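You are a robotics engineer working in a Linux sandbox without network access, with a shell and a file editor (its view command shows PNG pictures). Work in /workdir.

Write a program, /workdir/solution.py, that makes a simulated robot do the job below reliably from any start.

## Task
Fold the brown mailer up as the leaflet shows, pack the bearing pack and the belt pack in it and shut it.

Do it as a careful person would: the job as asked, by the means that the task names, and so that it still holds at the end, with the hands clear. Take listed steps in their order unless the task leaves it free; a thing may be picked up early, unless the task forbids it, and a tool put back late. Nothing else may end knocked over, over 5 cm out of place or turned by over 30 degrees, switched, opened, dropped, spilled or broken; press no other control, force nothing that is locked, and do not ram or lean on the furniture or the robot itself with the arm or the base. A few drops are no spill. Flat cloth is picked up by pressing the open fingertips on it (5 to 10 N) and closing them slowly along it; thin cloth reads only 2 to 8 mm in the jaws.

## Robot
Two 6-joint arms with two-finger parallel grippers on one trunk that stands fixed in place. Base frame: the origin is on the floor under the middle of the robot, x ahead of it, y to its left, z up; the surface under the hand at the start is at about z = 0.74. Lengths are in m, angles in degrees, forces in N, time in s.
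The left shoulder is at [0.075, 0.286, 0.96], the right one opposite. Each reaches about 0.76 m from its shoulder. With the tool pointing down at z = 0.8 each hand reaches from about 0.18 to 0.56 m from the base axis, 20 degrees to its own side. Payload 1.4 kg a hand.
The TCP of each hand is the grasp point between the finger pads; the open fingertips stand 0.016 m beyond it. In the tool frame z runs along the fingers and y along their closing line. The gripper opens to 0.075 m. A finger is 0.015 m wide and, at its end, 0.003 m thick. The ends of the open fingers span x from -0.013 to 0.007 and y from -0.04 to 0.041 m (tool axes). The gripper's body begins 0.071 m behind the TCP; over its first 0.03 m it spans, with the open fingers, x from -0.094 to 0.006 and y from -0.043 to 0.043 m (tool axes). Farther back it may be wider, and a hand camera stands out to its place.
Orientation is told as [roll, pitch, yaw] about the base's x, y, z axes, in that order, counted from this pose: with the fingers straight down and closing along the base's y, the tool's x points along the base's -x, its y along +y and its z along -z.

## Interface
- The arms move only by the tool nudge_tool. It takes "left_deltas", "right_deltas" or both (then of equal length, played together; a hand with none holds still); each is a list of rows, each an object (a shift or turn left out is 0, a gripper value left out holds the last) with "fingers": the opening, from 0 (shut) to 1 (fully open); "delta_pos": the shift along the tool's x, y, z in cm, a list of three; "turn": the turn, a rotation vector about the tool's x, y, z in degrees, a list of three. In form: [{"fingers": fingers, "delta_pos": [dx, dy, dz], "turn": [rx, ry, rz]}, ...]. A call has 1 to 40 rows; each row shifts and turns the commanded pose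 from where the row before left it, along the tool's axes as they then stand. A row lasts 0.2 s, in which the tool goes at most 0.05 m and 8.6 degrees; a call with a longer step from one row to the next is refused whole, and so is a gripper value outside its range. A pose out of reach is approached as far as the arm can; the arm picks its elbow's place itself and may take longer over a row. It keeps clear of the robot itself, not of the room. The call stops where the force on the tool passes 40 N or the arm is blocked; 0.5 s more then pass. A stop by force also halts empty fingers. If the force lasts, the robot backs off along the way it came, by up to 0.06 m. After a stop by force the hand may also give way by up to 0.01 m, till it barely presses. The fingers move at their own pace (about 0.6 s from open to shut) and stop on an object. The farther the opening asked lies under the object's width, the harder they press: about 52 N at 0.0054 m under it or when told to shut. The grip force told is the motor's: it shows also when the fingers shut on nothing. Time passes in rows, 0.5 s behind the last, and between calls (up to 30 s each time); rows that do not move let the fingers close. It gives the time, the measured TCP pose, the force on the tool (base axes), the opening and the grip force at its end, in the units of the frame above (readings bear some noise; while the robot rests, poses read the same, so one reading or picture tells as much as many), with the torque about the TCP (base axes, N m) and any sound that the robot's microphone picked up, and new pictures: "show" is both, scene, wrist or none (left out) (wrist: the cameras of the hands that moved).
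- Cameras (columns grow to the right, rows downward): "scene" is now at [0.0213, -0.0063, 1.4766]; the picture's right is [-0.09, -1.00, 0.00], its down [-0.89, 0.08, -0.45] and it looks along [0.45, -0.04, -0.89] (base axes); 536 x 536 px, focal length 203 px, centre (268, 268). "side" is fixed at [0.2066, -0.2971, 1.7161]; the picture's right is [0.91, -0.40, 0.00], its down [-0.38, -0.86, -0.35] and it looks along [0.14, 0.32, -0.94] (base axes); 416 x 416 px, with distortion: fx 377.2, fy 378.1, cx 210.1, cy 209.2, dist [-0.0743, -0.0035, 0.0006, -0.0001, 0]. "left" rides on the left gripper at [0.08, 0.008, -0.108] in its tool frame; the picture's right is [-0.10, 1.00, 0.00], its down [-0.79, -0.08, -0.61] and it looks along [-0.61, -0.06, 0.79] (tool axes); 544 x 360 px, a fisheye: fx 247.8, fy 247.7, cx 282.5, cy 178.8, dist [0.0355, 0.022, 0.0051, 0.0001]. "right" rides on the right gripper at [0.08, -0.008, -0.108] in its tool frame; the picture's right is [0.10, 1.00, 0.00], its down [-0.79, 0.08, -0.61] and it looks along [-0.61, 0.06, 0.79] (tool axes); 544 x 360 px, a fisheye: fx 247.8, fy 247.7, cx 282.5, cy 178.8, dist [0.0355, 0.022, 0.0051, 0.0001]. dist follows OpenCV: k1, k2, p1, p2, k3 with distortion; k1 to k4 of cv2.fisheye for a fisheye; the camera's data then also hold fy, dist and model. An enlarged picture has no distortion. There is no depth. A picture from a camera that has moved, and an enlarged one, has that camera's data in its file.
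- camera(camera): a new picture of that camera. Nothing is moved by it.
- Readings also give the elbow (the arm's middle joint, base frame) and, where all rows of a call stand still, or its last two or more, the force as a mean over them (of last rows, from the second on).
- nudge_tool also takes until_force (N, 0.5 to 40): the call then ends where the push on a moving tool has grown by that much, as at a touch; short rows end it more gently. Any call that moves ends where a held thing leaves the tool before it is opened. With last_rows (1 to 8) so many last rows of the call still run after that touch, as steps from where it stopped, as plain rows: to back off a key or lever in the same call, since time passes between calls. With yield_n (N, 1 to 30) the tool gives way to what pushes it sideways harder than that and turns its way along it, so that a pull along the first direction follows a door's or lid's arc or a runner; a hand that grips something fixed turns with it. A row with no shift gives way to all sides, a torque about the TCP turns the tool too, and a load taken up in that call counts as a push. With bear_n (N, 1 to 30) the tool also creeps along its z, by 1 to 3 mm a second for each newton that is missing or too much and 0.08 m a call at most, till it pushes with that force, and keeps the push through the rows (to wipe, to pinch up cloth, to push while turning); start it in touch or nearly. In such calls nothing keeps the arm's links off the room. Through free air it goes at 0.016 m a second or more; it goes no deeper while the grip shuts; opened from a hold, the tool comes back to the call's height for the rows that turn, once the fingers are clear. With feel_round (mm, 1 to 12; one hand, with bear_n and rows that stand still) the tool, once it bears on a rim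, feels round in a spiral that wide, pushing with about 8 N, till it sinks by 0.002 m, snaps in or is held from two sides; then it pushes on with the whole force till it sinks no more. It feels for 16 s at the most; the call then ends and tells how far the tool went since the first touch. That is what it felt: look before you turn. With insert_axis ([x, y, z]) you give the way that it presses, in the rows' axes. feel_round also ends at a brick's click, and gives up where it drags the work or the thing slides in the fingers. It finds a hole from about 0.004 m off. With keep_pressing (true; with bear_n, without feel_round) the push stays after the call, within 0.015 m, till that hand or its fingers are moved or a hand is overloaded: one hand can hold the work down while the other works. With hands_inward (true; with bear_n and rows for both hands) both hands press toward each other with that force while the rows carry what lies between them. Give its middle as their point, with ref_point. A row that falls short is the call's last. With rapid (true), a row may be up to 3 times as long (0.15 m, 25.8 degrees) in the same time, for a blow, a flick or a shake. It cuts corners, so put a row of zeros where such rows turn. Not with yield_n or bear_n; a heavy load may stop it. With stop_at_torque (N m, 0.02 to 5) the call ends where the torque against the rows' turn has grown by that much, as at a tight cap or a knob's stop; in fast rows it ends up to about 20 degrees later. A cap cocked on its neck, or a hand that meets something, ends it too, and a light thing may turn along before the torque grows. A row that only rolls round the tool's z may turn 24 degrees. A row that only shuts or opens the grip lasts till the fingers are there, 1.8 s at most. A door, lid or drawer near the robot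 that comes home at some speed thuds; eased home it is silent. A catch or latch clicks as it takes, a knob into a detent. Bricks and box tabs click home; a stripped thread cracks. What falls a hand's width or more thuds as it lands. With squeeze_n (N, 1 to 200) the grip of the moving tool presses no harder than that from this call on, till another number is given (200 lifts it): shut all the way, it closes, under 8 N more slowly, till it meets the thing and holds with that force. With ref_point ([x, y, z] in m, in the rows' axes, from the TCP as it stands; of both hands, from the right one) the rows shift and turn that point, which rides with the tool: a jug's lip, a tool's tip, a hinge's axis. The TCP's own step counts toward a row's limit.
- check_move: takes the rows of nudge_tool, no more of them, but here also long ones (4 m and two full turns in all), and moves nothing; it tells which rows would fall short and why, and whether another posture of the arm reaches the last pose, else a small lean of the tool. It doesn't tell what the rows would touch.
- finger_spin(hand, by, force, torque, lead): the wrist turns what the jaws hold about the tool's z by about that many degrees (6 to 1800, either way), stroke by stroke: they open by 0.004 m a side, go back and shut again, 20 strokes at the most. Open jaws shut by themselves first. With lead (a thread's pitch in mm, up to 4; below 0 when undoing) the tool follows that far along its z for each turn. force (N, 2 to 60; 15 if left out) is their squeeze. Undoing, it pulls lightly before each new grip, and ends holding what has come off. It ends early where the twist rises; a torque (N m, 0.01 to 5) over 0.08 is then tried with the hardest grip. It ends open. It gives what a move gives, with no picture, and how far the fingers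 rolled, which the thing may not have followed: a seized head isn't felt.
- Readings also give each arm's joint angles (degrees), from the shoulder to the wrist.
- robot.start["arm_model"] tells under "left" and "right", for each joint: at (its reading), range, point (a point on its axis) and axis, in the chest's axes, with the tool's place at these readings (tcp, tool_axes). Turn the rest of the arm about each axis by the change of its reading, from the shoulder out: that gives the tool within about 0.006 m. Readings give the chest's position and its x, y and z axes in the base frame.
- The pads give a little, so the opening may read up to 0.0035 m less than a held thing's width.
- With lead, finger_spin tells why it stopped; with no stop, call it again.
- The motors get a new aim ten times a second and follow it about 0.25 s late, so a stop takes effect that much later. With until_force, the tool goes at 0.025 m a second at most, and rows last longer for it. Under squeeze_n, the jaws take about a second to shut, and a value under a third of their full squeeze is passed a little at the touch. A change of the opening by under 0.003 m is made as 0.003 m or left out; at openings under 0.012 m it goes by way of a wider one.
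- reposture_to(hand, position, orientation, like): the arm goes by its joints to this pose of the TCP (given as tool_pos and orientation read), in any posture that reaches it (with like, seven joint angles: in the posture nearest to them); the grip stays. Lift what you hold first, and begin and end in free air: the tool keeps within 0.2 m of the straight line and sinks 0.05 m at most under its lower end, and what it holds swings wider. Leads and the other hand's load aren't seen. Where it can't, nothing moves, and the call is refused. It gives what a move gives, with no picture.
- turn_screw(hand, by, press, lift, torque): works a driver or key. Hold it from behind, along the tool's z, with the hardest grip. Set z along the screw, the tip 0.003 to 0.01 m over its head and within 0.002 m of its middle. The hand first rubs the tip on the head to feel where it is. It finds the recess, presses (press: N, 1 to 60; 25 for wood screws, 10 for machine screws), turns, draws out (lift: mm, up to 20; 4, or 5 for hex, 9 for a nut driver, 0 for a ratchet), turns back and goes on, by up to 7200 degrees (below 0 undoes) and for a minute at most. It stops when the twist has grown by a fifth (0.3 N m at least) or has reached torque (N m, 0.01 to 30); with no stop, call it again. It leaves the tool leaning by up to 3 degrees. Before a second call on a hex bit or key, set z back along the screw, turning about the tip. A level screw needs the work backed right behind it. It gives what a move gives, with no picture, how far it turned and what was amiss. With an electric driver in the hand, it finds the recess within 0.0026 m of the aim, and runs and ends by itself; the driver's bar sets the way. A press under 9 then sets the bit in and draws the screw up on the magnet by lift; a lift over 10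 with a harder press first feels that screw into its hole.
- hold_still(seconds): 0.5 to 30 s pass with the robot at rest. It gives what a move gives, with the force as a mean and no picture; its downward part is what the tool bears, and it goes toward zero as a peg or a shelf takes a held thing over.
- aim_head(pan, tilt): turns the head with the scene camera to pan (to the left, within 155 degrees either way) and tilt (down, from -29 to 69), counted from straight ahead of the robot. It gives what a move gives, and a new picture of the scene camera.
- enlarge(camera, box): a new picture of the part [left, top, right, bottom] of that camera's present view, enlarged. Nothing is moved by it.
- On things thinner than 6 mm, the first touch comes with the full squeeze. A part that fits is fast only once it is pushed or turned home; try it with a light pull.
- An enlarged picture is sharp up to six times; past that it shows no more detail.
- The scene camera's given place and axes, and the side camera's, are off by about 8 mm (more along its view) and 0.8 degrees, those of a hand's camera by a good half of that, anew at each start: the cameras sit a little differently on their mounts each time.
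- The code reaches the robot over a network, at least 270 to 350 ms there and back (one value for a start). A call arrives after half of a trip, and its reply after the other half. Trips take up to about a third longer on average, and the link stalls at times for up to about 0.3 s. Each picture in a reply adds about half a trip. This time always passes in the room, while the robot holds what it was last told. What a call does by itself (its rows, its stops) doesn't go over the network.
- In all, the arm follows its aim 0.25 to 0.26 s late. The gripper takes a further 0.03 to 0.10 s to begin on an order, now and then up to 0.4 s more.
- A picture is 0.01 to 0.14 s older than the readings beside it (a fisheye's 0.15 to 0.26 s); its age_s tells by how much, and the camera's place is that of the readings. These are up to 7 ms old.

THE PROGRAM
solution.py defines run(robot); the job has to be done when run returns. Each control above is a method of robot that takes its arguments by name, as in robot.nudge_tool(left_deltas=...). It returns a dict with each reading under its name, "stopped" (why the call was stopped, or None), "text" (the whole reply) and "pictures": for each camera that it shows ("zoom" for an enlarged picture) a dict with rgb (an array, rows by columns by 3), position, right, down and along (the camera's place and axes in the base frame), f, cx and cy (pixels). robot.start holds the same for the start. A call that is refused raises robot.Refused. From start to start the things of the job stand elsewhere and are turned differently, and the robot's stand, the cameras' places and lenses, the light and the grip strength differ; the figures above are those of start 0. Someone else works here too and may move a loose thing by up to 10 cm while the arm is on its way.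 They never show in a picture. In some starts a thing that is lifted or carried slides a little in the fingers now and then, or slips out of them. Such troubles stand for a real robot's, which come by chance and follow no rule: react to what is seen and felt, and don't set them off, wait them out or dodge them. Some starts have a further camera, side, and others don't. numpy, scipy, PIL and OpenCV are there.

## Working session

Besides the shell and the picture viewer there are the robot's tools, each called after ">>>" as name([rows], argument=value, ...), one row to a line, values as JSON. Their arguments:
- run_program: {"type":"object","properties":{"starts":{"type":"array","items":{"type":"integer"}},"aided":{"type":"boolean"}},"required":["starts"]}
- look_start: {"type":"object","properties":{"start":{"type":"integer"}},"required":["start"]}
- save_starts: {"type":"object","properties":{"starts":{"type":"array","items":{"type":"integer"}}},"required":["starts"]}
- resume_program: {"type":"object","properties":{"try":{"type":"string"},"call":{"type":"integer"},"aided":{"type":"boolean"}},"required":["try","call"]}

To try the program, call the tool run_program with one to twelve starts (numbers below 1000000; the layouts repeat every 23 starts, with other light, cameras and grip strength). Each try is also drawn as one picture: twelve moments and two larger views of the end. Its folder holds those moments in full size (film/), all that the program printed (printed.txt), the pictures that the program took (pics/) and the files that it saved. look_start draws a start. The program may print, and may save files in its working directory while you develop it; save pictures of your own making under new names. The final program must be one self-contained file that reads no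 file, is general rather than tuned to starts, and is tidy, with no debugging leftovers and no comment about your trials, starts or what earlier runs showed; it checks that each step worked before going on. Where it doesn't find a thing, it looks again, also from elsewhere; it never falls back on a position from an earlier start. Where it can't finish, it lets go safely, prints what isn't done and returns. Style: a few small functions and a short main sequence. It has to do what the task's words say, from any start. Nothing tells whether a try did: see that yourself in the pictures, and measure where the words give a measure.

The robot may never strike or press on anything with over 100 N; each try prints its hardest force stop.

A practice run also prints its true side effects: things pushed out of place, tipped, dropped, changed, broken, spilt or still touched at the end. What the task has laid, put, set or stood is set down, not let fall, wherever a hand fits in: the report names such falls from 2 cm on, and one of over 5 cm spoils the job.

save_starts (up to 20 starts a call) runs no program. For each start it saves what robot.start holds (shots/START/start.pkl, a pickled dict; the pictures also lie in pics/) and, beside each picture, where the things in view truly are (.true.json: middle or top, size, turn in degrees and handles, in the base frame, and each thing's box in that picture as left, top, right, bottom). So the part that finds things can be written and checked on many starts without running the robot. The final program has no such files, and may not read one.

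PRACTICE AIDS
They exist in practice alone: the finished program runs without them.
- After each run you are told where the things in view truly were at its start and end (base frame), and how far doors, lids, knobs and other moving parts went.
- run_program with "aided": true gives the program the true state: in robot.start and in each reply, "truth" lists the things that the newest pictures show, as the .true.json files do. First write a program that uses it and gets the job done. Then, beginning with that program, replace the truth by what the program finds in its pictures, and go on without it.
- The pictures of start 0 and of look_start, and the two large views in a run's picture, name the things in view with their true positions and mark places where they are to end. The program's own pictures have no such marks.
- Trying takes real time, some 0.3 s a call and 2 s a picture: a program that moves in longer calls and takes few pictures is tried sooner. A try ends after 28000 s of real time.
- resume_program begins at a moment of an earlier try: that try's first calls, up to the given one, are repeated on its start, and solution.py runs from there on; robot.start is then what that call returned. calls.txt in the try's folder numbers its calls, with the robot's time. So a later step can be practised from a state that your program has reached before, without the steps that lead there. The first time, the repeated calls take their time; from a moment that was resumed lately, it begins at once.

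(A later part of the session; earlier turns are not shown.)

View /tmp/all0.png

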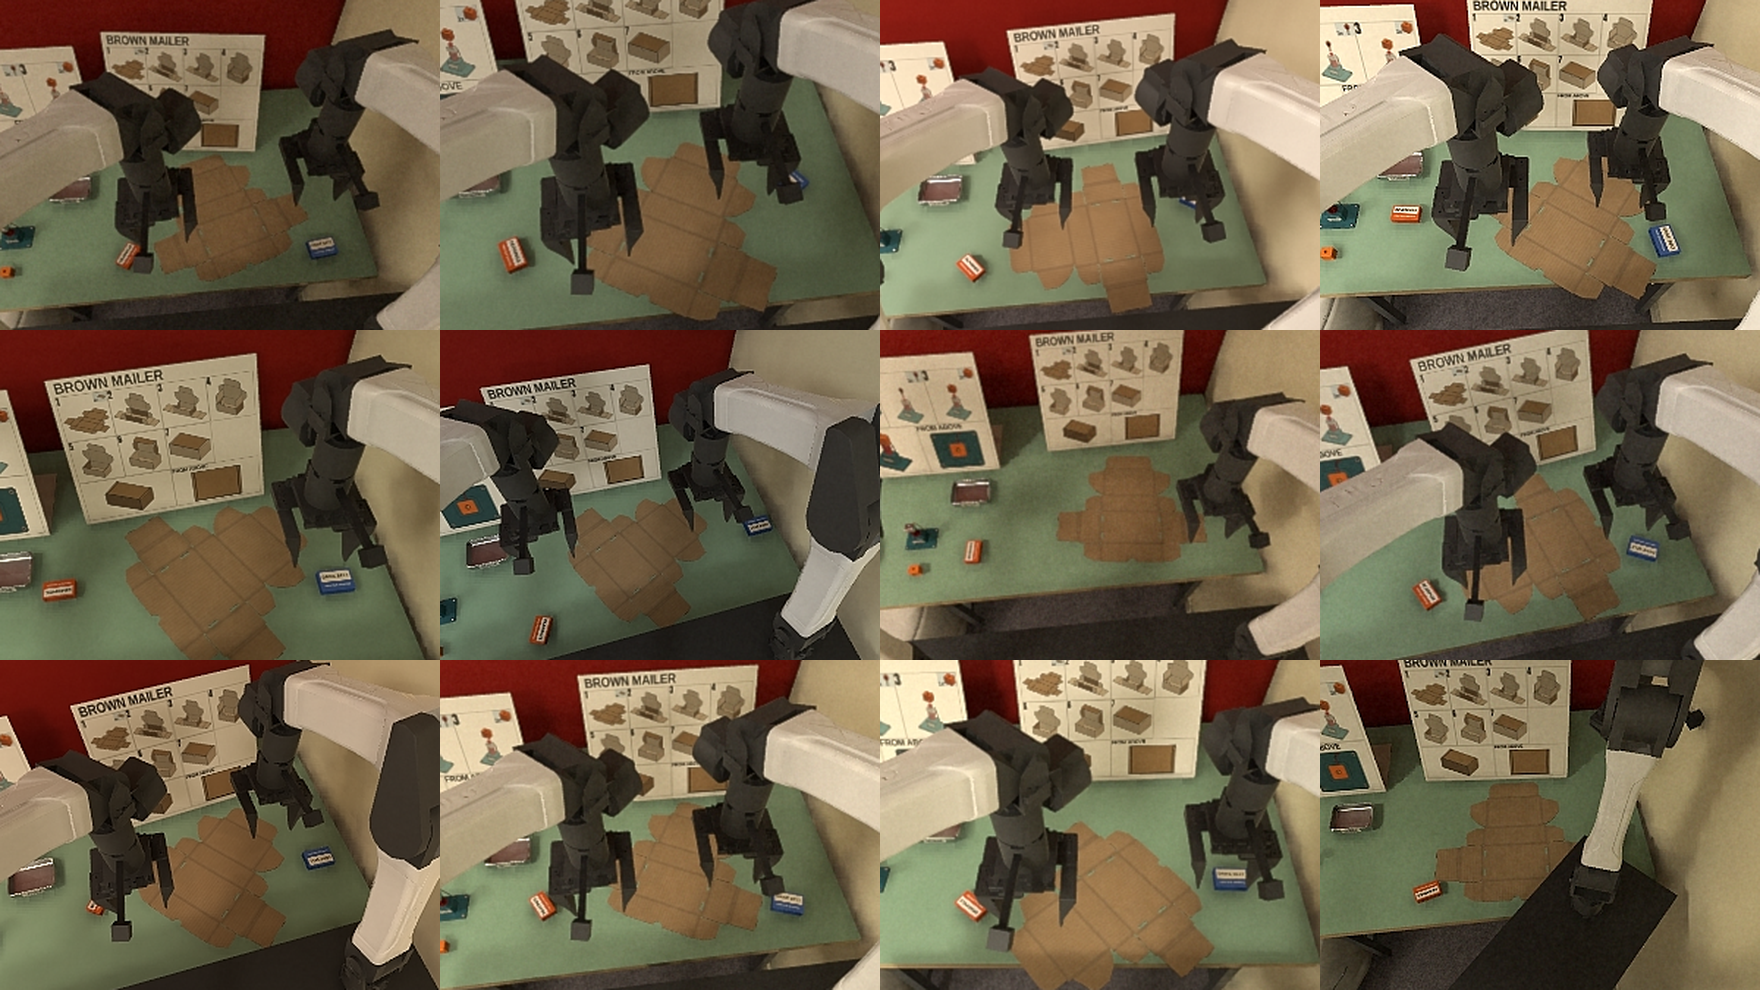

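View /tmp/all1.png

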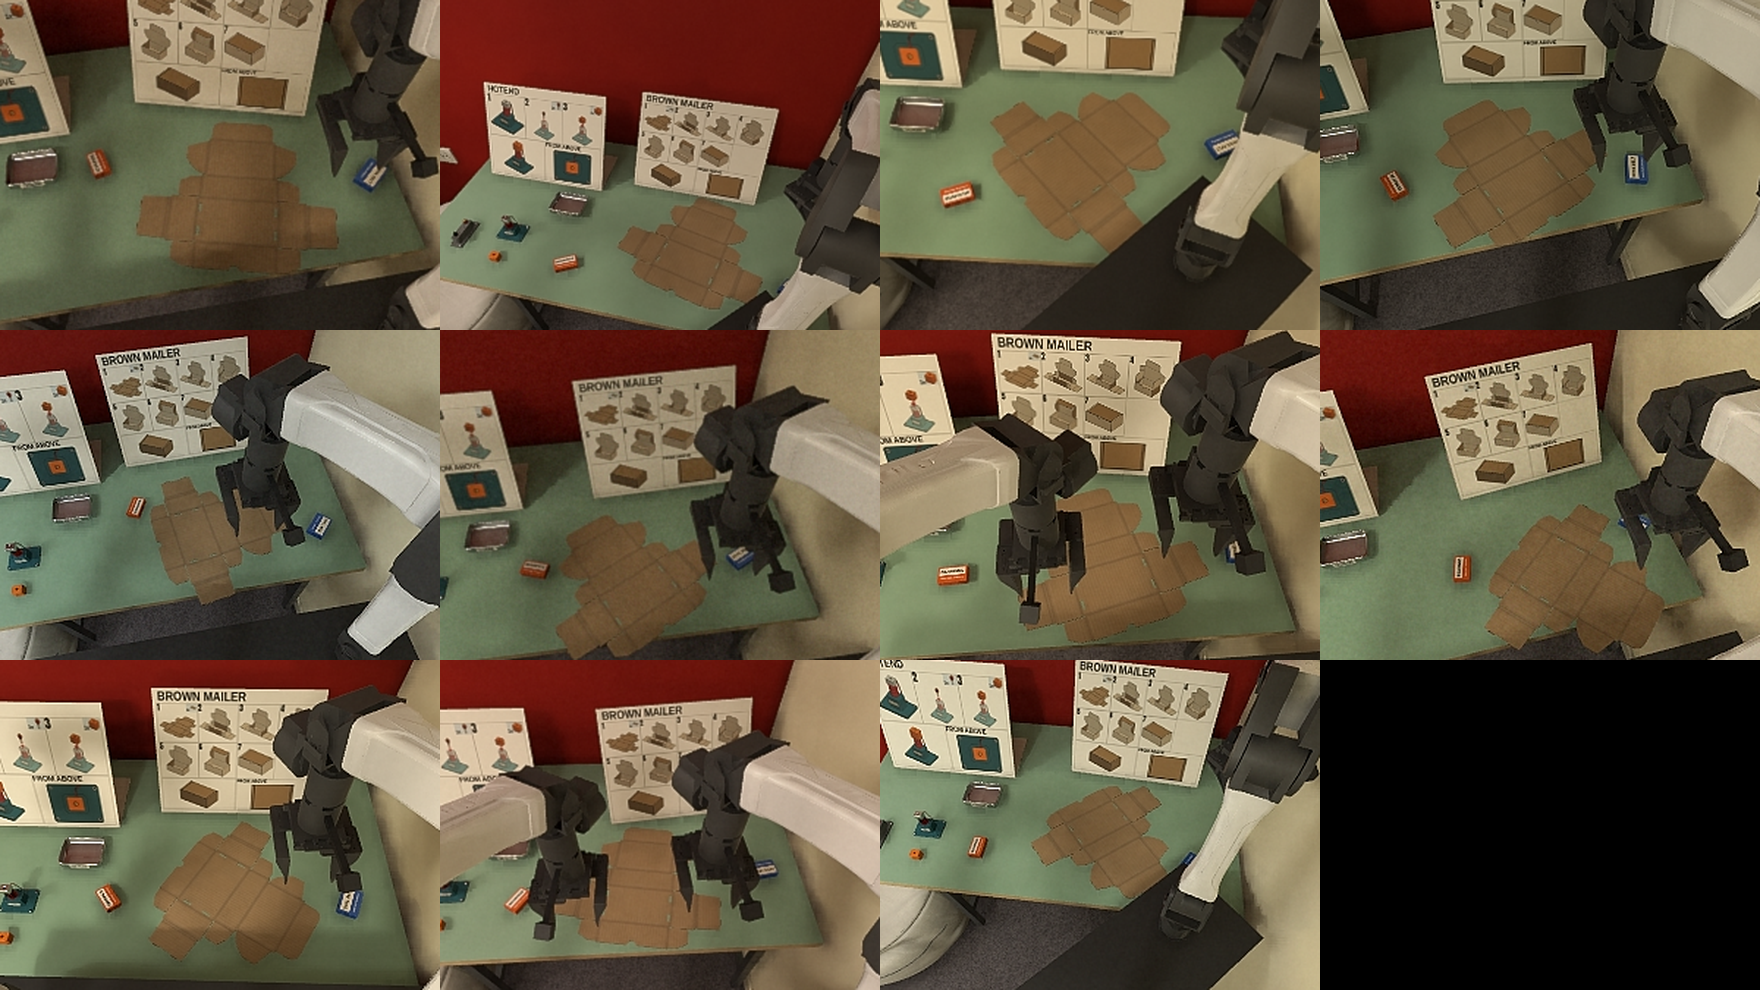

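```bash
cd /workdir; cat > solution.py <<'EOF'
import numpy as np
from PIL import Image
def run(robot):
    r = robot.enlarge(camera='scene', box=[150,110,330,250])
    print(r['text']); 
    z=r['pictures']['zoom']; print({k:(v if k!='rgb' else v.shape) for k,v in z.items()})
    r = robot.enlarge(camera='scene', box=[160,120,240,190])
    r = robot.enlarge(camera='scene', box=[220,115,300,185])
    r = robot.enlarge(camera='scene', box=[170,160,260,230])
    r = robot.enlarge(camera='scene', box=[190,215,340,345])
    print(r['text']); 
    print([m for m in dir(robot) if not m.startswith('_')])
EOF
```

```text
(no output)
```

>>> run_program(starts=[4], aided=true)

```text
start 4: the program ran to its end; ended at 3 s after 5 calls; force stops 0; side effects: none; picture: runs/003_start4/film.png
truly, at the start (base frame, m): brown mailer middle [0.427, -0.028, 0.741], turned -148.0 degrees; bearing pack middle [0.457, 0.254, 0.748], turned 90.0 degrees; brown mailer inside top [0.43, -0.032, 0.743], turned -148.0 degrees; belt pack middle [0.4, -0.311, 0.748], turned -91.0 degrees; silicone sock middle [0.273, 0.498, 0.75], turned -90.0 degrees; brown mailer right back ear middle [0.379, -0.154, 0.741], turned to 0.0 degrees (shut 90.0, open 0.0); brown mailer right lid wing middle [0.431, -0.218, 0.741], turned to 0.0 degrees (shut 90.0, open 0.0); brown mailer right inner wall middle [0.274, -0.125, 0.741], turned to 0.0 degrees (shut 90.0, open 0.0); brown mailer right wall top middle [0.301, -0.108, 0.741], turned to 0.0 degrees (shut 90.0, open 0.0); brown mailer right outer wall middle [0.328, -0.091, 0.741], turned to -0.0 degrees (shut 90.0, open 0.0); brown mailer back wall middle [0.471, -0.097, 0.741], turned to -0.0 degrees (shut 90.0, open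 0.0); brown mailer lid middle [0.514, -0.165, 0.741], turned to -0.0 degrees (shut 90.0, open 0.0); scrap tray middle [0.513, 0.368, 0.751], turned -90.0 degrees; brown mailer right front ear middle [0.293, -0.018, 0.741], turned to -0.0 degrees (shut 90.0, open 0.0); brown mailer tuck flap middle [0.554, -0.229, 0.741], turned to -0.0 degrees (shut 90.0, open 0.0); brown mailer front wall middle [0.384, 0.04, 0.741], turned to 0.0 degrees (shut 90.0, open 0.0)
truly, at the end (base frame, m): brown mailer middle [0.427, -0.028, 0.741], turned -148.0 degrees; bearing pack middle [0.457, 0.254, 0.748], turned 90.0 degrees; brown mailer inside top [0.43, -0.032, 0.743], turned -148.0 degrees; belt pack middle [0.4, -0.311, 0.748], turned -91.0 degrees; silicone sock middle [0.273, 0.498, 0.75], turned -90.0 degrees; brown mailer right back ear middle [0.379, -0.154, 0.741], turned to 0.0 degrees (shut 90.0, open 0.0); brown mailer right lid wing middle [0.431, -0.218, 0.741], turned to 0.0 degrees (shut 90.0, open 0.0); brown mailer right inner wall middle [0.274, -0.125, 0.741], turned to 0.0 degrees (shut 90.0, open 0.0); brown mailer right wall top middle [0.301, -0.108, 0.741], turned to 0.0 degrees (shut 90.0, open 0.0); brown mailer right outer wall middle [0.328, -0.091, 0.741], turned to -0.0 degrees (shut 90.0, open 0.0); brown mailer back wall middle [0.471, -0.097, 0.741], turned to -0.0 degrees (shut 90.0, open 0.0); brown mailer lid middle [0.514, -0.165, 0.741], turned to -0.0 degrees (shut 90.0, open 0.0); scrap tray middle [0.513, 0.368, 0.751], turned -90.0 degrees; brown mailer right front ear middle [0.293, -0.018, 0.741], turned to -0.0 degrees (shut 90.0, open 0.0); brown mailer tuck flap middle [0.554, -0.229, 0.741], turned to -0.0 degrees (shut 90.0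, open 0.0); brown mailer front wall middle [0.384, 0.04, 0.741], turned to 0.0 degrees (shut 90.0, open 0.0)
truly, parts that move: brown mailer right back ear turns from 90 (shut) to 0 (open) degrees: 0 at the start, 0 to 0 on the way, 0 at the end; brown mailer right lid wing turns from 90 (shut) to 0 (open) degrees: 0 at the start, 0 to 0 on the way, 0 at the end; brown mailer right inner wall turns from 90 (shut) to 0 (open) degrees: 0 at the start, 0 to 0 on the way, 0 at the end; brown mailer right wall top turns from 90 (shut) to 0 (open) degrees: 0 at the start, 0 to 0 on the way, 0 at the end; brown mailer right outer wall turns from 90 (shut) to 0 (open) degrees: -0 at the start, -0 to -0 on the way, -0 at the end; brown mailer back wall turns from 90 (shut) to 0 (open) degrees: -0 at the start, -0 to -0 on the way, -0 at the end; brown mailer lid turns from 90 (shut) to 0 (open) degrees: -0 at the start, -0 to -0 on the way, -0 at the end; brown mailer right front ear turns from 90 (shut) to 0 (open) degrees: -0 at the start, -0 to -0 on the way, -0 at the end
2.98 times; it has an f, cx and cy of its own
{'position': array([ 0.0275, -0.0096,  1.4827]), 'right': array([-0.1295, -0.9916,  0.    ]), 'down': array([-0.8432,  0.1101, -0.5263]), 'along': array([ 0.5218, -0.0682, -0.8503]), 'f': 800.6, 'cx': 351.4, 'cy': 530.0, 'age_s': 0.05, 'rgb': (536, 536, 3)}
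3.57 times; it has an f, cx and cy of its own
['Refused', 'start']
```

```bash
cd /workdir; ls -R runs/003_start4 | head -60; cat runs/003_start4/calls.txt;  python3 -c "
from PIL import Image
import glob
fs=sorted(glob.glob('runs/003_start4/pics/*zoom*.png'))
print(fs)
W=Image.new('RGB',(1608,1072))
for i,f in enumerate(fs):
    W.paste(Image.open(f),((i%3)*536,(i//3)*536))
W.save('/tmp/a.png')
"
```

```text
runs/003_start4:
calls.txt
film
film.png
pics
printed.txt
solution.py

runs/003_start4/film:
00_0s.png
01_0s.png
02_0s.png
03_0s.png
04_0s.png
05_0s.png
06_3s.png
07_3s.png
08_3s.png
09_3s.png
10_3s.png
11_3s.png

runs/003_start4/pics:
000_left.json
000_left.png
000_right.json
000_right.png
000_scene.json
000_scene.png
000_side.json
000_side.png
001_zoom.json
001_zoom.png
002_zoom.json
002_zoom.png
003_zoom.json
003_zoom.png
004_zoom.json
004_zoom.png
005_zoom.json
005_zoom.png
1 0.2 s enlarge
2 0.7 s enlarge
3 1.2 s enlarge
4 1.7 s enlarge
5 2.2 s enlarge
['runs/003_start4/pics/001_zoom.png', 'runs/003_start4/pics/002_zoom.png', 'runs/003_start4/pics/003_zoom.png', 'runs/003_start4/pics/004_zoom.png', 'runs/003_start4/pics/005_zoom.png']
```

View /tmp/a.png

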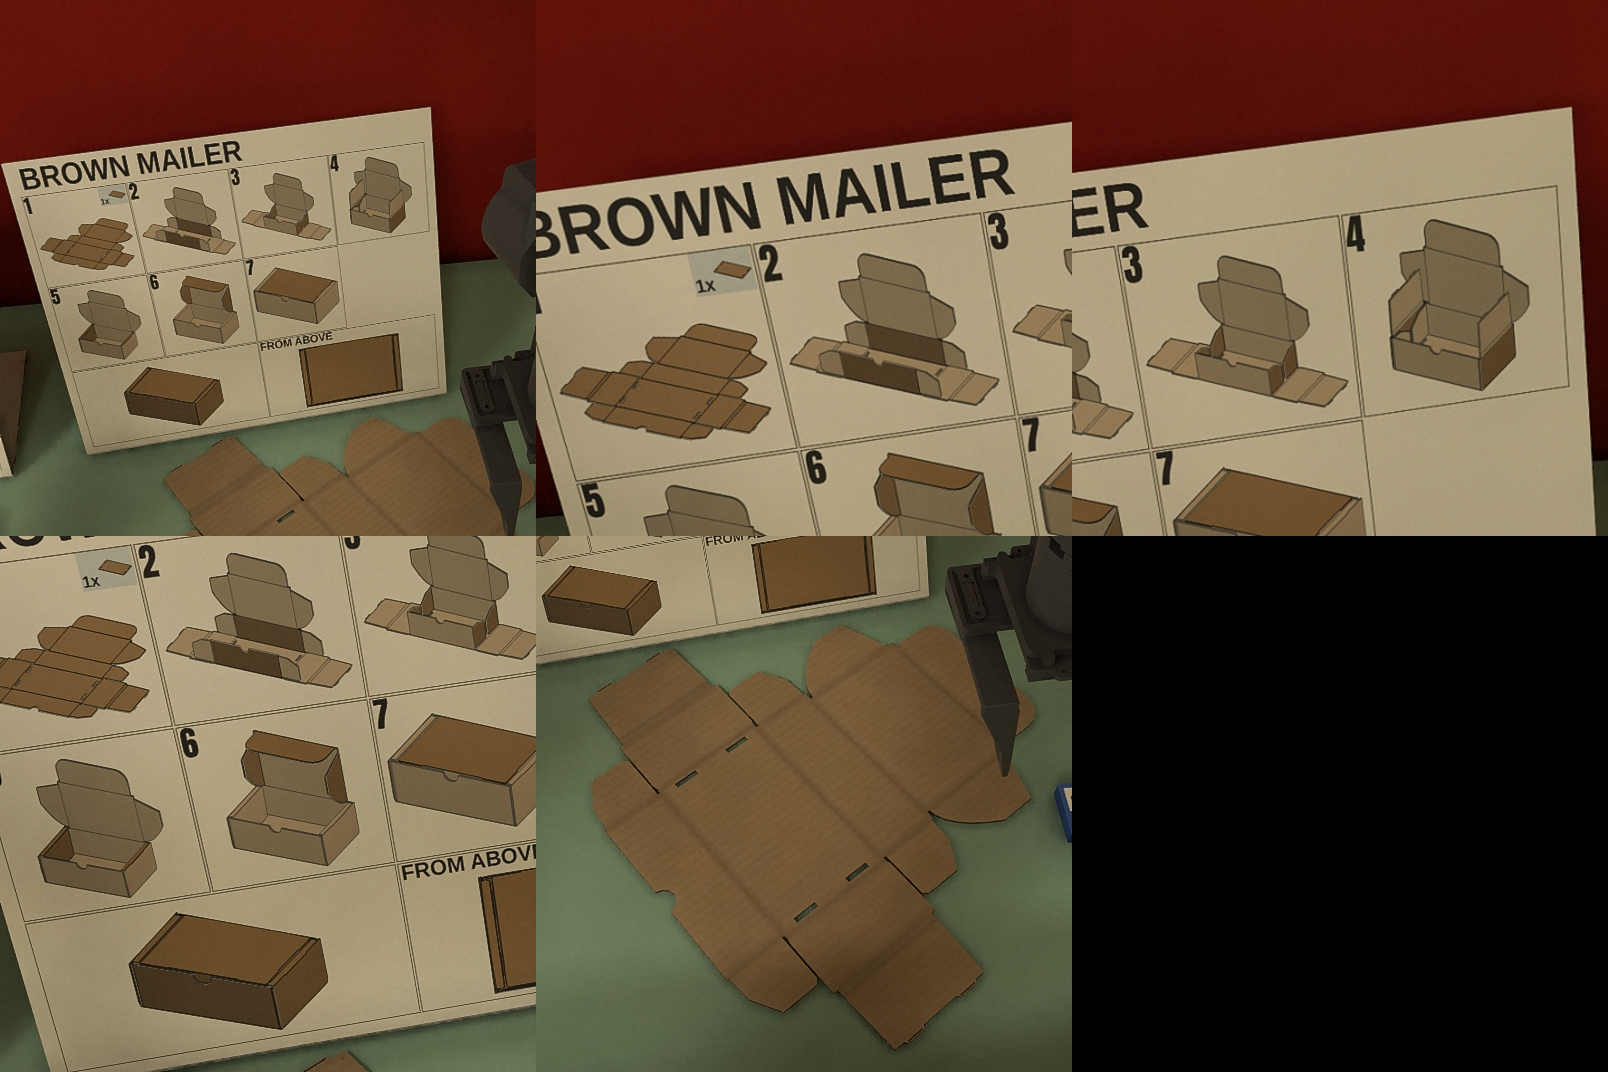

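```bash
cd /workdir; cat > /tmp/geo.py <<'EOF'
import json,pickle,glob,numpy as np,collections
acc=collections.defaultdict(lambda: collections.defaultdict(list))
for s in range(23):
    d={}
    for f in glob.glob(f'shots/{s}/pics/*.true.json'):
        for e in json.load(open(f))['things']: d[e['name']]=e
    m=d['brown mailer']; c=np.array(m['centre']); a=np.radians(m['yaw'])
    R=np.array([[np.cos(a),-np.sin(a),0],[np.sin(a),np.cos(a),0],[0,0,1]])
    for k,e in d.items():
        if 'mailer' not in k: continue
        for key in ['centre','pivot','top']:
            if key in e: acc[k][key].append(R.T@(np.array(e[key])-c))
        if 'handles' in e: acc[k]['h'].append(R.T@(np.array(e['handles'][0])-c))
        if 'axis' in e: acc[k]['axis'].append(R.T@np.array(e['axis'])/1000)
        if 'shut_open' in e: acc[k]['so']=[np.array(e['shut_open'])/1000]
np.set_printoptions(precision=1,suppress=True)
for k in sorted(acc):
    print(k,{key:(np.mean(v,0)*1000) for key,v in acc[k].items()},len(acc[k].get('centre',[])))
for s in [11,22,4]:
    for f in glob.glob(f'shots/{s}/pics/*.true.json'):
        for e in json.load(open(f))['things']:
            if 'mailer' not in e['name'] and 'pack' not in e['name']: print(s,e)
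EOF
python3 /tmp/geo.py | sed 's/array//g'
```

```text
brown mailer {'centre': ([0., 0., 0.])} 23
brown mailer back wall {'centre': ([-0.1, 81.6,  0. ]), 'pivot': ([-0. , 52.5,  0. ]), 'axis': ([1., 0., 0.]), 'so': ([90.,  0.])} 23
brown mailer front wall {'centre': ([ -0. , -81.1,   0. ]), 'pivot': ([ -0.1, -52.4,   0. ]), 'axis': ([-1.,  0.,  0.]), 'so': ([90.,  0.])} 19
brown mailer inside {'top': ([0., 4., 2.])} 0
brown mailer left back ear {'centre': ([-108.2,   79.9,    0. ]), 'pivot': ([-85.1,  82. ,   0. ]), 'h': ([-125.7,   76.2,    0. ]), 'axis': ([-0.,  1.,  0.]), 'so': ([90.,  0.])} 10
brown mailer left front ear {'centre': ([-108. ,  -80.2,    0. ]), 'pivot': ([-85. , -82.4,   0. ]), 'h': ([-125.5,  -76.4,    0. ]), 'axis': ([-0.,  1.,  0.]), 'so': ([90.,  0.])} 15
brown mailer left inner wall {'centre': ([-181.6,   -0.2,    0. ]), 'pivot': ([-153.1,   -0.2,    0. ]), 'h': ([-202.5,   -0.3,    0. ]), 'axis': ([-0.,  1.,  0.]), 'so': ([90.,  0.])} 8
brown mailer left lid wing {'centre': ([-98.8, 161.4,   0. ]), 'pivot': ([-77.7, 159.5,   0. ]), 'h': ([-118.7,  172.1,    0. ]), 'axis': ([-0.,  1.,  0.]), 'so': ([90.,  0.])} 9
brown mailer left outer wall {'centre': ([-117.5,   -0.2,    0. ]), 'pivot': ([-88.3,  -0.1,   0. ]), 'axis': ([-0.,  1.,  0.]), 'so': ([90.,  0.])} 17
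brown mailer left wall top {'centre': ([-150. ,   -0.2,    0. ]), 'pivot': ([-146.4,   -0.1,    0. ]), 'axis': ([-0.,  1.,  0.]), 'so': ([90.,  0.])} 11
brown mailer lid {'centre': ([ -0.3, 161.5,   0. ]), 'pivot': ([ -0.1, 110.5,   0. ]), 'axis': ([1., 0., 0.]), 'so': ([90.,  0.])} 16
brown mailer right back ear {'centre': ([107.8,  80.1,   0. ]), 'pivot': ([84.8, 82.2,  0. ]), 'h': ([125.3,  76.2,   0. ]), 'axis': ([ 0., -1.,  0.]), 'so': ([90.,  0.])} 22
brown mailer right front ear {'centre': ([107.8, -80.2,   0. ]), 'pivot': ([ 84.8, -82.2,   0. ]), 'h': ([125.4, -76.3,   0. ]), 'axis': ([-0., -1.,  0.]), 'so': ([90.,  0.])} 16
brown mailer right inner wall {'centre': ([181.6,  -0. ,   0. ]), 'pivot': ([153.1,   0. ,   0. ]), 'h': ([202.4,  -0.1,   0. ]), 'axis': ([-0., -1.,  0.]), 'so': ([90.,  0.])} 18
brown mailer right lid wing {'centre': ([ 97.9, 162. ,   0. ]), 'pivot': ([ 76.8, 159.9,   0. ]), 'h': ([117.8, 172.5,   0. ]), 'axis': ([ 0., -1.,  0.]), 'so': ([90.,  0.])} 18
brown mailer right outer wall {'centre': ([117.4,   0. ,   0. ]), 'pivot': ([88.2,  0. ,  0. ]), 'axis': ([-0., -1.,  0.]), 'so': ([90.,  0.])} 19
brown mailer right wall top {'centre': ([149.8,   0. ,   0. ]), 'pivot': ([146.3,   0. ,   0. ]), 'axis': ([-0., -1.,  0.]), 'so': ([90.,  0.])} 19
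brown mailer tuck flap {'centre': ([ -0.4, 237.5,   0. ]), 'pivot': ([ -0.5, 212.2,   0. ]), 'h': ([ -0.5, 255.2,   0. ]), 'axis': ([1., 0., 0.]), 'so': ([90.,  0.])} 14
11 {'name': 'leaflet', 'centre': [0.576, -0.57, 0.873], 'size': [0.42, 0.193, 0.265], 'yaw': -139.0, 'tilt': 0, 'foot_top_z': [0.74, 1.005], 'box': [45, 31, 180, 160]}
11 {'name': 'leaflet', 'centre': [0.576, -0.57, 0.873], 'size': [0.42, 0.193, 0.265], 'yaw': -139.0, 'tilt': 0, 'foot_top_z': [0.74, 1.005], 'box': [172, 103, 291, 193]}
11 {'name': 'leaflet', 'centre': [0.576, -0.57, 0.873], 'size': [0.42, 0.193, 0.265], 'yaw': -139.0, 'tilt': 0, 'foot_top_z': [0.74, 1.005], 'box': [163, 179, 344, 369]}
11 {'name': 'leaflet', 'centre': [0.576, -0.57, 0.873], 'size': [0.42, 0.193, 0.265], 'yaw': -139.0, 'tilt': 0, 'foot_top_z': [0.74, 1.005], 'box': [-25, 185, 77, 366]}
22 {'name': 'leaflet', 'centre': [0.588, -0.674, 0.873], 'size': [0.42, 0.193, 0.265], 'yaw': -139.0, 'tilt': 0, 'foot_top_z': [0.74, 1.005], 'box': [54, -3, 211, 153]}
22 {'name': 'leaflet', 'centre': [0.588, -0.674, 0.873], 'size': [0.42, 0.193, 0.265], 'yaw': -139.0, 'tilt': 0, 'foot_top_z': [0.74, 1.005], 'box': [251, 109, 358, 197]}
22 {'name': 'leaflet', 'centre': [0.588, -0.674, 0.873], 'size': [0.42, 0.193, 0.265], 'yaw': -139.0, 'tilt': 0, 'foot_top_z': [0.74, 1.005], 'box': [98, 186, 339, 373]}
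22 {'name': 'leaflet', 'centre': [0.588, -0.674, 0.873], 'size': [0.42, 0.193, 0.265], 'yaw': -139.0, 'tilt': 0, 'foot_top_z': [0.74, 1.005], 'box': [-24, 201, 57, 349]}
4 {'name': 'silicone sock', 'centre': [0.273, 0.498, 0.75], 'size': [0.027, 0.023, 0.021], 'yaw': -90.0, 'tilt': 0, 'foot_top_z': [0.74, 0.761], 'box': [310, 79, 323, 91]}
4 {'name': 'scrap tray', 'centre': [0.513, 0.368, 0.751], 'size': [0.11, 0.085, 0.022], 'yaw': -90.0, 'tilt': 0, 'foot_top_z': [0.74, 0.762], 'box': [313, 152, 359, 197]}
4 {'name': 'silicone sock', 'centre': [0.273, 0.498, 0.75], 'size': [0.027, 0.023, 0.021], 'yaw': -90.0, 'tilt': 0, 'foot_top_z': [0.74, 0.761], 'box': [51, 356, 69, 368]}
4 {'name': 'scrap tray', 'centre': [0.513, 0.368, 0.751], 'size': [0.11, 0.085, 0.022], 'yaw': -90.0, 'tilt': 0, 'foot_top_z': [0.74, 0.762], 'box': [102, 261, 144, 290]}
4 {'name': 'silicone sock', 'centre': [0.273, 0.498, 0.75], 'size': [0.027, 0.023, 0.021], 'yaw': -90.0, 'tilt': 0, 'foot_top_z': [0.74, 0.761]}
4 {'name': 'scrap tray', 'centre': [0.513, 0.368, 0.751], 'size': [0.11, 0.085, 0.022], 'yaw': -90.0, 'tilt': 0, 'foot_top_z': [0.74, 0.762], 'box': [494, 185, 541, 222]}
4 {'name': 'silicone sock', 'centre': [0.273, 0.498, 0.75], 'size': [0.027, 0.023, 0.021], 'yaw': -90.0, 'tilt': 0, 'foot_top_z': [0.74, 0.761], 'box': [253, 15, 279, 38]}
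4 {'name': 'scrap tray', 'centre': [0.513, 0.368, 0.751], 'size': [0.11, 0.085, 0.022], 'yaw': -90.0, 'tilt': 0, 'foot_top_z': [0.74, 0.762], 'box': [170, 166, 243, 212]}
```

```bash
mkdir -p /workdir/dev; cd /workdir
cat > dev/lib0.py <<'EOF'
import numpy as np, cv2, time
from scipy.spatial.transform import Rotation as Rot
np.set_printoptions(precision=4, suppress=True, linewidth=200)
R0 = np.diag([-1.0, 1.0, -1.0])
def rpy2R(o): return Rot.from_euler('xyz', o, degrees=True).as_matrix() @ R0
def R2rpy(R): return Rot.from_matrix(R @ R0.T).as_euler('xyz', degrees=True)
def pose(r, h): return np.array(r[h + '_tool_pos']), rpy2R(r[h + '_orientation'])
def rows_to(p, R, q, S, step=0.04, ang=8.0, fingers=None, n=None):
    rv = Rot.from_matrix(R.T @ S).as_rotvec()
    n = n or max(1, int(np.ceil(max(np.linalg.norm(q - p) / step, np.degrees(np.linalg.norm(rv)) / ang))))
    rows = []
    for i in range(n):
        Ri = R @ Rot.from_rotvec(rv * i / n).as_matrix()
        row = {'delta_pos': (Ri.T @ (q - p) / n * 100).tolist(), 'turn': np.degrees(rv / n).tolist()}
        if fingers is not None: row['fingers'] = fingers
        rows.append(row)
    return rows
EOF
cat dev/lib0.py > solution.py; cat >> solution.py <<'EOF'
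def run(robot):
    r = robot.start
    t0=time.time()
    cmd = {h: pose(r, h) for h in ('left', 'right')}
    def go(h, q, o, fingers=None, step=0.04, **kw):
        q = np.array(q, float); S = rpy2R(o)
        rows = rows_to(*cmd[h], q, S, fingers=fingers, step=step)
        r = robot.nudge_tool(**{h + '_deltas': rows}, **kw)
        cmd[h] = (q, S)
        print(h, q, o, '->', r[h + '_tool_pos'], r[h + '_orientation'], r[h + '_force'], r['stopped'], r['t'], round(time.time()-t0,1))
        return r
    print(robot.check_move(right_deltas=[{'delta_pos': [0, 0, 5]}])['text'])
    print(robot.check_move(right_deltas=[{'delta_pos': [-80, 0, 5]}])['text'])
    r = go('right', [0.35, -0.2, 0.9], [0, 0, 0]); print(r['text']); print(r.keys())
    for i in range(3):
        go('right', [0.35, -0.2, 0.9], [0, 0, 0])
    for i in range(6):
        go('right', [0.35+0.002*(i+1), -0.2, 0.9], [0, 0, 0])
    for i in range(6):
        go('right', [0.362-0.002*(i+1), -0.2, 0.9], [0, 0, 0])
    for i in range(6):
        go('right', [0.35, -0.2, 0.9+0.002*(i+1)], [0, 0, 0])
    for i in range(6):
        go('right', [0.35, -0.2+0.002*(i+1), 0.912], [0, 0, 0])
    go('right', [0.45, -0.1, 0.85], [0, 0, 0])
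    go('right', [0.3, -0.3, 0.95], [0, 0, 0])
    go('right', [0.35, -0.2, 0.9], [0, 0, 0])
    go('right', [0.35, -0.2, 0.80], [0, 0, 0], fingers=0)
    r=go('right', [0.35, -0.2, 0.74], [0, 0, 0], until_force=4); print(r['text'])
    r=robot.nudge_tool(right_deltas=[{}]); print(r['text'])
    r=robot.nudge_tool(right_deltas=[{}]*5, bear_n=10); print(r['text'])
    r=robot.nudge_tool(right_deltas=[{}]*5, bear_n=10, keep_pressing=True); print(r['text'])
    r=robot.nudge_tool(right_deltas=[{'delta_pos':[0,0,-2]}]); print(r['text'])
EOF
```

```text
(no output)
```

>>> run_program(starts=[6], aided=true)

```text
start 6: the program ran to its end; ended at 49 s after 39 calls; force stops 0; side effects: spares box front is still touched; picture: runs/004_start6/film.png
truly, at the start (base frame, m): brown mailer middle [0.454, -0.144, 0.741], turned -96.0 degrees; bearing pack middle [0.413, 0.298, 0.748], turned -4.0 degrees; brown mailer inside top [0.458, -0.144, 0.743], turned -96.0 degrees; belt pack middle [0.5, -0.41, 0.748], turned 45.0 degrees; silicone sock middle [0.373, 0.448, 0.75], turned -90.0 degrees; brown mailer right front ear middle [0.362, -0.242, 0.741], turned to -0.0 degrees (shut 90.0, open 0.0); brown mailer right wall top middle [0.437, -0.293, 0.741], turned to 0.0 degrees (shut 90.0, open 0.0); brown mailer right outer wall middle [0.441, -0.26, 0.741], turned to -0.0 degrees (shut 90.0, open 0.0); brown mailer front wall middle [0.373, -0.135, 0.741], turned to 0.0 degrees (shut 90.0, open 0.0); brown mailer right inner wall middle [0.434, -0.324, 0.741], turned to 0.0 degrees (shut 90.0, open 0.0); brown mailer right back ear middle [0.522, -0.26, 0.741], turned to 0.0 degrees (shut 90.0, open 0.0); brown mailer left front ear middle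 [0.386, -0.027, 0.741], turned to -0.0 degrees (shut 90.0, open 0.0); brown mailer back wall middle [0.535, -0.153, 0.741], turned to -0.0 degrees (shut 90.0, open 0.0); scrap tray middle [0.613, 0.318, 0.751], turned -90.0 degrees; brown mailer left outer wall middle [0.467, -0.027, 0.741], turned to -0.0 degrees (shut 90.0, open 0.0); brown mailer right lid wing middle [0.604, -0.259, 0.741], turned to 0.0 degrees (shut 90.0, open 0.0)
truly, at the end (base frame, m): brown mailer middle [0.454, -0.144, 0.742], turned -96.0 degrees; bearing pack middle [0.413, 0.298, 0.748], turned -4.0 degrees; brown mailer inside top [0.458, -0.144, 0.743], turned -96.0 degrees; belt pack middle [0.5, -0.41, 0.748], turned 45.0 degrees; brown mailer right front ear middle [0.362, -0.242, 0.742], turned to 0.0 degrees (shut 90.0, open 0.0); brown mailer front wall middle [0.373, -0.135, 0.741], turned to -0.0 degrees (shut 90.0, open 0.0); brown mailer right outer wall middle [0.441, -0.26, 0.742], turned to 0.0 degrees (shut 90.0, open 0.0); brown mailer right wall top middle [0.437, -0.293, 0.742], turned to -0.0 degrees (shut 90.0, open 0.0); brown mailer right inner wall middle [0.434, -0.324, 0.742], turned to -0.0 degrees (shut 90.0, open 0.0); brown mailer right back ear middle [0.522, -0.26, 0.742], turned to 0.0 degrees (shut 90.0, open 0.0); brown mailer left front ear middle [0.386, -0.027, 0.742], turned to -0.0 degrees (shut 90.0, open 0.0); brown mailer back wall middle [0.535, -0.153, 0.742], turned to -0.0 degrees (shut 90.0, open 0.0); silicone sock middle [0.373, 0.448, 0.75], turned -90.0 degrees; brown mailer left outer wall middle [0.467, -0.027, 0.742], turned to -0.0 degrees (shut 90.0, open 0.0); brown mailer left wall top middle [0.471, 0.005, 0.742], turned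 to -0.0 degrees (shut 90.0, open 0.0); brown mailer left back ear middle [0.546, -0.045, 0.742], turned to -0.0 degrees (shut 90.0, open 0.0)
truly, parts that move: brown mailer right front ear turns from 90 (shut) to 0 (open) degrees: -0 at the start, -0 to -0 on the way, 0 at the end; brown mailer right wall top turns from 90 (shut) to 0 (open) degrees: 0 at the start, 0 to 0 on the way, -0 at the end; brown mailer right outer wall turns from 90 (shut) to 0 (open) degrees: -0 at the start, -0 to -0 on the way, 0 at the end; brown mailer front wall turns from 90 (shut) to 0 (open) degrees: 0 at the start, 0 to 0 on the way, -0 at the end; brown mailer right inner wall turns from 90 (shut) to 0 (open) degrees: 0 at the start, 0 to 0 on the way, -0 at the end; brown mailer right back ear turns from 90 (shut) to 0 (open) degrees: 0 at the start, 0 to 0 on the way, 0 at the end; brown mailer left front ear turns from 90 (shut) to 0 (open) degrees: -0 at the start, -0 to -0 on the way, -0 at the end; brown mailer back wall turns from 90 (shut) to 0 (open) degrees: -0 at the start, -0 to -0 on the way, -0 at the end
_orientation: [1.0, -0.7, 0.8]
left_force: [0.0, 0.4, 0.3]
left_mean force: [0.07, 0.08, 0.19]
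left_ft_torque: [0.01, -0.02, 0.01]
left_opening: 0.0752
left_grasp_force: 0.0
left_joint angles: [-23.6, 24.6, 0.0, 80.7, 73.7, 90.7, -22.8]
left_elbow: [0.179, 0.352, 1.2]
right_tool_pos: [0.3544, -0.1983, 0.7561]
right_orientation: [0.8, -0.8, 0.2]
right_force: [-4.9, -1.4, 11.4]
right_mean force: [-1.98, -0.89, 6.26]
right_ft_torque: [-0.03, 0.05, 0.01]
right_opening: 0.0
right_grasp_force: 42.2
right_joint angles: [16.5, 35.0, 0.0, 114.0, 30.0, 89.5, 16.3]
right_elbow: [0.2239, -0.2509, 1.1758]
right joints allow a turn about the tool's z of: [100.0, -140.0]
chest position: [-0.0002, 0.0002, 0.96]
chest axes: [[1.0, 0.0, 0.0001], [0.0, 1.0, -0.0001], [-0.0001, 0.0001, 1.0]]
head pan, tilt: [-5.8, 65.6]
t: 47.5
left_tool_pos: [0.3693, 0.4559, 0.9526]
left_orientation: [1.0, -0.7, 0.8]
left_force: [-0.4, 0.0, -0.1]
left_mean force: [0.29, 0.05, -0.02]
left_ft_torque: [-0.02, 0.02, 0.01]
left_opening: 0.0752
left_grasp_force: 0.1
left_joint angles: [-23.6, 24.6, 0.0, 80.7, 73.7, 90.7, -22.8]
left_elbow: [0.179, 0.352, 1.2]
right_tool_pos: [0.3545, -0.1987, 0.7559]
right_orientation: [0.8, -0.8, 0.2]
right_force: [-4.3, -1.7, 13.8]
right_mean force: [-4.17, -1.35, 12.74]
right_still pressing with: 10
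right_ft_torque: [-0.02, -0.02, -0.02]
right_opening: 0.0
right_grasp_force: 42.8
right_joint angles: [16.4, 35.1, 0.0, 114.0, 30.0, 89.5, 16.3]
right_elbow: [0.2251, -0.2511, 1.176]
right joints allow a turn about the tool's z of: [100.0, -140.0]
chest position: [-0.0002, 0.0003, 0.96]
chest axes: [[1.0, 0.0, 0.0002], [0.0, 1.0, -0.0001], [-0.0002, 0.0001, 1.0]]
head pan, tilt: [-5.8, 65.6]
t: 48.7
left_tool_pos: [0.3693, 0.4559, 0.9526]
left_orientation: [1.0, -0.7, 0.8]
left_force: [0.7, -0.7, -0.2]
left_ft_torque: [-0.02, 0.01, 0.05]
left_opening: 0.0752
left_grasp_force: 0.1
left_joint angles: [-23.6, 24.6, 0.0, 80.7, 73.7, 90.7, -22.8]
left_elbow: [0.179, 0.352, 1.2]
right_tool_pos: [0.3541, -0.1986, 0.7575]
right_orientation: [0.8, -0.7, 0.2]
right_force: [-0.4, 0.1, 3.4]
right_ft_torque: [-0.04, -0.12, -0.02]
right_opening: 0.0
right_grasp_force: 42.1
right_joint angles: [16.5, 34.8, 0.0, 113.9, 30.3, 89.5, 16.3]
right_elbow: [0.224, -0.2521, 1.177]
right joints allow a turn about the tool's z of: [100.0, -140.0]
chest position: [-0.0002, 0.0002, 0.96]
chest axes: [[1.0, 0.0, 0.0001], [0.0, 1.0, -0.0001], [-0.0001, 0.0001, 1.0]]
head pan, tilt: [-5.8, 65.6]
```

```bash
cd /workdir; grep -v '^left_\|^chest\|^head' runs/004_start6/printed.txt | head -75 | cut -c1-330
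```

```text
every row is in reach
right hand would fall short: row 1 (row 1: joint 4 at its end (1 is at the shoulder); short by 0.606 m and 0.0 degrees; no clear posture reaches the last pose from here)
right [ 0.35 -0.2   0.9 ] [0, 0, 0] -> [0.3405, -0.2037, 0.9001] [0.3, 1.2, 1.0] [-6.1, -3.1, -1.7] None 2.1 1.4
t: 2.1
right_tool_pos: [0.3405, -0.2037, 0.9001]
right_orientation: [0.3, 1.2, 1.0]
right_force: [-6.1, -3.1, -1.7]
right_ft_torque: [0.01, 0.11, 0.11]
right_opening: 0.0752
right_grasp_force: 0.0
right_joint angles: [16.3, 18.0, 0.0, 102.3, 60.8, 89.4, 15.3]
right_elbow: [0.1569, -0.271, 1.2111]
right joints allow a turn about the tool's z of: [100.0, -140.0]
dict_keys(['stopped', 'text', 't', 'left_tool_pos', 'left_orientation', 'left_force', 'left_ft_torque', 'left_opening', 'left_grasp_force', 'left_joint angles', 'left_elbow', 'right_tool_pos', 'right_orientation', 'right_force', 'right_ft_torque', 'right_opening', 'right_grasp_force', 'right_joint angles', 'right_elbow', "right 
right [ 0.35 -0.2   0.9 ] [0, 0, 0] -> [0.3418, -0.2028, 0.9004] [0.4, 1.0, 0.5] [-6.8, -2.7, -1.2] None 3.3 2.1
right [ 0.35 -0.2   0.9 ] [0, 0, 0] -> [0.3419, -0.2027, 0.9005] [0.4, 0.9, 0.5] [-5.3, -2.4, -1.1] None 4.4 2.7
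right [ 0.35 -0.2   0.9 ] [0, 0, 0] -> [0.3421, -0.2027, 0.9005] [0.4, 0.9, 0.5] [-5.9, -3.0, 0.3] None 5.5 3.3
right [ 0.352 -0.2    0.9  ] [0, 0, 0] -> [0.3448, -0.2022, 0.9016] [0.5, 0.5, 0.4] [-7.1, -2.5, -0.5] None 6.6 4.3
right [ 0.354 -0.2    0.9  ] [0, 0, 0] -> [0.3491, -0.2009, 0.9026] [0.6, 0.1, 0.4] [-6.8, -2.2, -0.8] None 7.7 5.0
right [ 0.356 -0.2    0.9  ] [0, 0, 0] -> [0.3513, -0.2011, 0.9023] [0.6, 0.1, 0.3] [-7.5, -2.1, -1.5] None 8.8 5.6
right [ 0.358 -0.2    0.9  ] [0, 0, 0] -> [0.353, -0.2004, 0.9017] [0.6, 0.0, 0.4] [-8.2, -2.9, -1.4] None 9.9 6.2
right [ 0.36 -0.2   0.9 ] [0, 0, 0] -> [0.3558, -0.1998, 0.902] [0.7, -0.2, 0.3] [-7.3, -2.3, -1.4] None 10.9 6.8
right [ 0.362 -0.2    0.9  ] [0, 0, 0] -> [0.3591, -0.1988, 0.9016] [0.7, -0.4, 0.3] [-7.3, -2.4, -1.7] None 12.0 7.8
right [ 0.36 -0.2   0.9 ] [0, 0, 0] -> [0.3594, -0.1988, 0.9017] [0.7, -0.4, 0.3] [-4.1, -1.1, -0.6] None 13.1 8.4
right [ 0.358 -0.2    0.9  ] [0, 0, 0] -> [0.3593, -0.1984, 0.9018] [0.7, -0.5, 0.4] [-0.5, -0.1, 0.3] None 14.3 9.0
right [ 0.356 -0.2    0.9  ] [0, 0, 0] -> [0.3595, -0.1981, 0.9022] [0.8, -0.5, 0.4] [3.6, 1.3, 1.5] None 15.5 9.7
right [ 0.354 -0.2    0.9  ] [0, 0, 0] -> [0.3568, -0.1985, 0.9006] [0.6, -0.1, 0.5] [5.1, 1.2, 1.1] None 16.6 10.3
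right [ 0.352 -0.2    0.9  ] [0, 0, 0] -> [0.3548, -0.1991, 0.8992] [0.5, 0.3, 0.4] [5.2, 0.6, 0.3] None 17.7 11.3
right [ 0.35 -0.2   0.9 ] [0, 0, 0] -> [0.351, -0.2, 0.8967] [0.3, 1.0, 0.4] [6.4, 1.8, 0.6] None 18.8 11.9
right [ 0.35  -0.2    0.902] [0, 0, 0] -> [0.3505, -0.2, 0.8969] [0.3, 1.1, 0.5] [4.6, 0.8, -0.4] None 19.9 12.5
right [ 0.35  -0.2    0.904] [0, 0, 0] -> [0.3503, -0.2003, 0.8973] [0.3, 1.1, 0.5] [4.9, 0.4, -1.2] None 20.9 13.1
right [ 0.35  -0.2    0.906] [0, 0, 0] -> [0.3501, -0.2003, 0.8976] [0.3, 1.1, 0.5] [4.2, 0.0, -1.1] None 22.0 13.7
right [ 0.35  -0.2    0.908] [0, 0, 0] -> [0.3489, -0.2004, 0.8984] [0.2, 1.3, 0.3] [2.2, 0.1, -3.5] None 23.1 14.7
right [ 0.35 -0.2   0.91] [0, 0, 0] -> [0.3479, -0.2008, 0.9001] [0.2, 1.4, 0.3] [1.8, -0.7, -3.3] None 24.2 15.4
right [ 0.35  -0.2    0.912] [0, 0, 0] -> [0.3467, -0.2015, 0.9005] [0.1, 1.7, 0.3] [-0.3, -0.6, -3.4] None 25.2 15.9
right [ 0.35  -0.198  0.912] [0, 0, 0] -> [0.3469, -0.201, 0.9009] [0.1, 1.7, 0.3] [-0.6, -0.8, -3.7] None 26.4 16.6
right [ 0.35  -0.196  0.912] [0, 0, 0] -> [0.3475, -0.1985, 0.9019] [0.2, 1.4, 0.3] [-1.0, -2.0, -2.9] None 27.6 17.3
right [ 0.35  -0.194  0.912] [0, 0, 0] -> [0.3477, -0.1965, 0.9025] [0.2, 1.3, 0.3] [-1.7, -1.5, -4.5] None 28.8 18.3
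right [ 0.35  -0.192  0.912] [0, 0, 0] -> [0.3475, -0.1943, 0.903] [0.2, 1.2, 0.4] [-1.1, -1.6, -3.9] None 29.8 18.9
right [ 0.35  -0.19   0.912] [0, 0, 0] -> [0.347, -0.1916, 0.9034] [0.3, 1.2, 0.4] [-1.1, -1.9, -3.3] None 30.9 19.5
right [ 0.35  -0.188  0.912] [0, 0, 0] -> [0.3479, -0.1899, 0.9047] [0.3, 1.0, 0.3] [-2.3, -1.2, -3.9] None 32.0 20.1
right [ 0.45 -0.1   0.85] [0, 0, 0] -> [0.4524, -0.0973, 0.8538] [1.5, -1.8, 0.7] [-7.6, -4.1, -1.5] None 33.6 21.0
right [ 0.3  -0.3   0.95] [0, 0, 0] -> [0.3096, -0.2989, 0.9487] [0.2, -1.2, -1.6] [4.2, -0.2, 1.8] None 35.9 22.7
right [ 0.35 -0.2   0.9 ] [0, 0, 0] -> [0.3429, -0.2037, 0.899] [0.2, 1.1, 1.3] [-5.7, -1.8, -1.2] None 37.6 23.6
right [ 0.35 -0.2   0.8 ] [0, 0, 0] -> [0.3453, -0.2012, 0.807] [0.2, 0.9, 0.3] [1.1, -0.5, 1.3] None 39.2 24.5
right [ 0.35 -0.2   0.74] [0, 0, 0] -> [0.3539, -0.1986, 0.7579] [0.8, -0.7, 0.2] [-0.8, 0.8, 1.9] stopped in row 2 (right hand): the force on the tool changed by as much as was asked; the commanded pose now lies on the row's line, as far along as the tool got 42.7 28.6
t: 42.7
right_tool_pos: [0.3539, -0.1986, 0.7579]
right_orientation: [0.8, -0.7, 0.2]
right_force: [-0.8, 0.8, 1.9]
right_ft_torque: [-0.02, -0.03, 0.01]
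right_opening: 0.0
right_grasp_force: 42.1
right_joint angles: [16.5, 34.8, 0.0, 114.0, 30.3, 89.5, 16.3]
right_elbow: [0.224, -0.252, 1.1769]
right joints allow a turn about the tool's z of: [100.0, -140.0]
stopped in row 2 (right hand): the force on the tool changed by as much as was asked; the commanded pose now lies on the row's line, as far along as the tool got
t: 43.8
right_tool_pos: [0.3539, -0.1986, 0.758]
right_orientation: [0.8, -0.7, 0.2]
right_force: [-0.9, -0.9, 1.0]
right_mean force: [0.06, -0.08, 1.85]
right_ft_torque: [0.03, -0.07, -0.04]
right_opening: 0.0
right_grasp_force: 42.7
right_joint angles: [16.5, 34.8, 0.0, 114.0, 30.4, 89.5, 16.3]
right_elbow: [0.224, -0.252, 1.1769]
right joints allow a turn about the tool's z of: [100.0, -140.0]
t: 45.7
right_tool_pos: [0.3544, -0.1983, 0.7561]
right_orientation: [0.8, -0.8, 0.2]
right_force: [-4.9, -1.4, 11.4]
right_mean force: [-1.98, -0.89, 6.26]
right_ft_torque: [-0.03, 0.05, 0.01]
right_opening: 0.0
```

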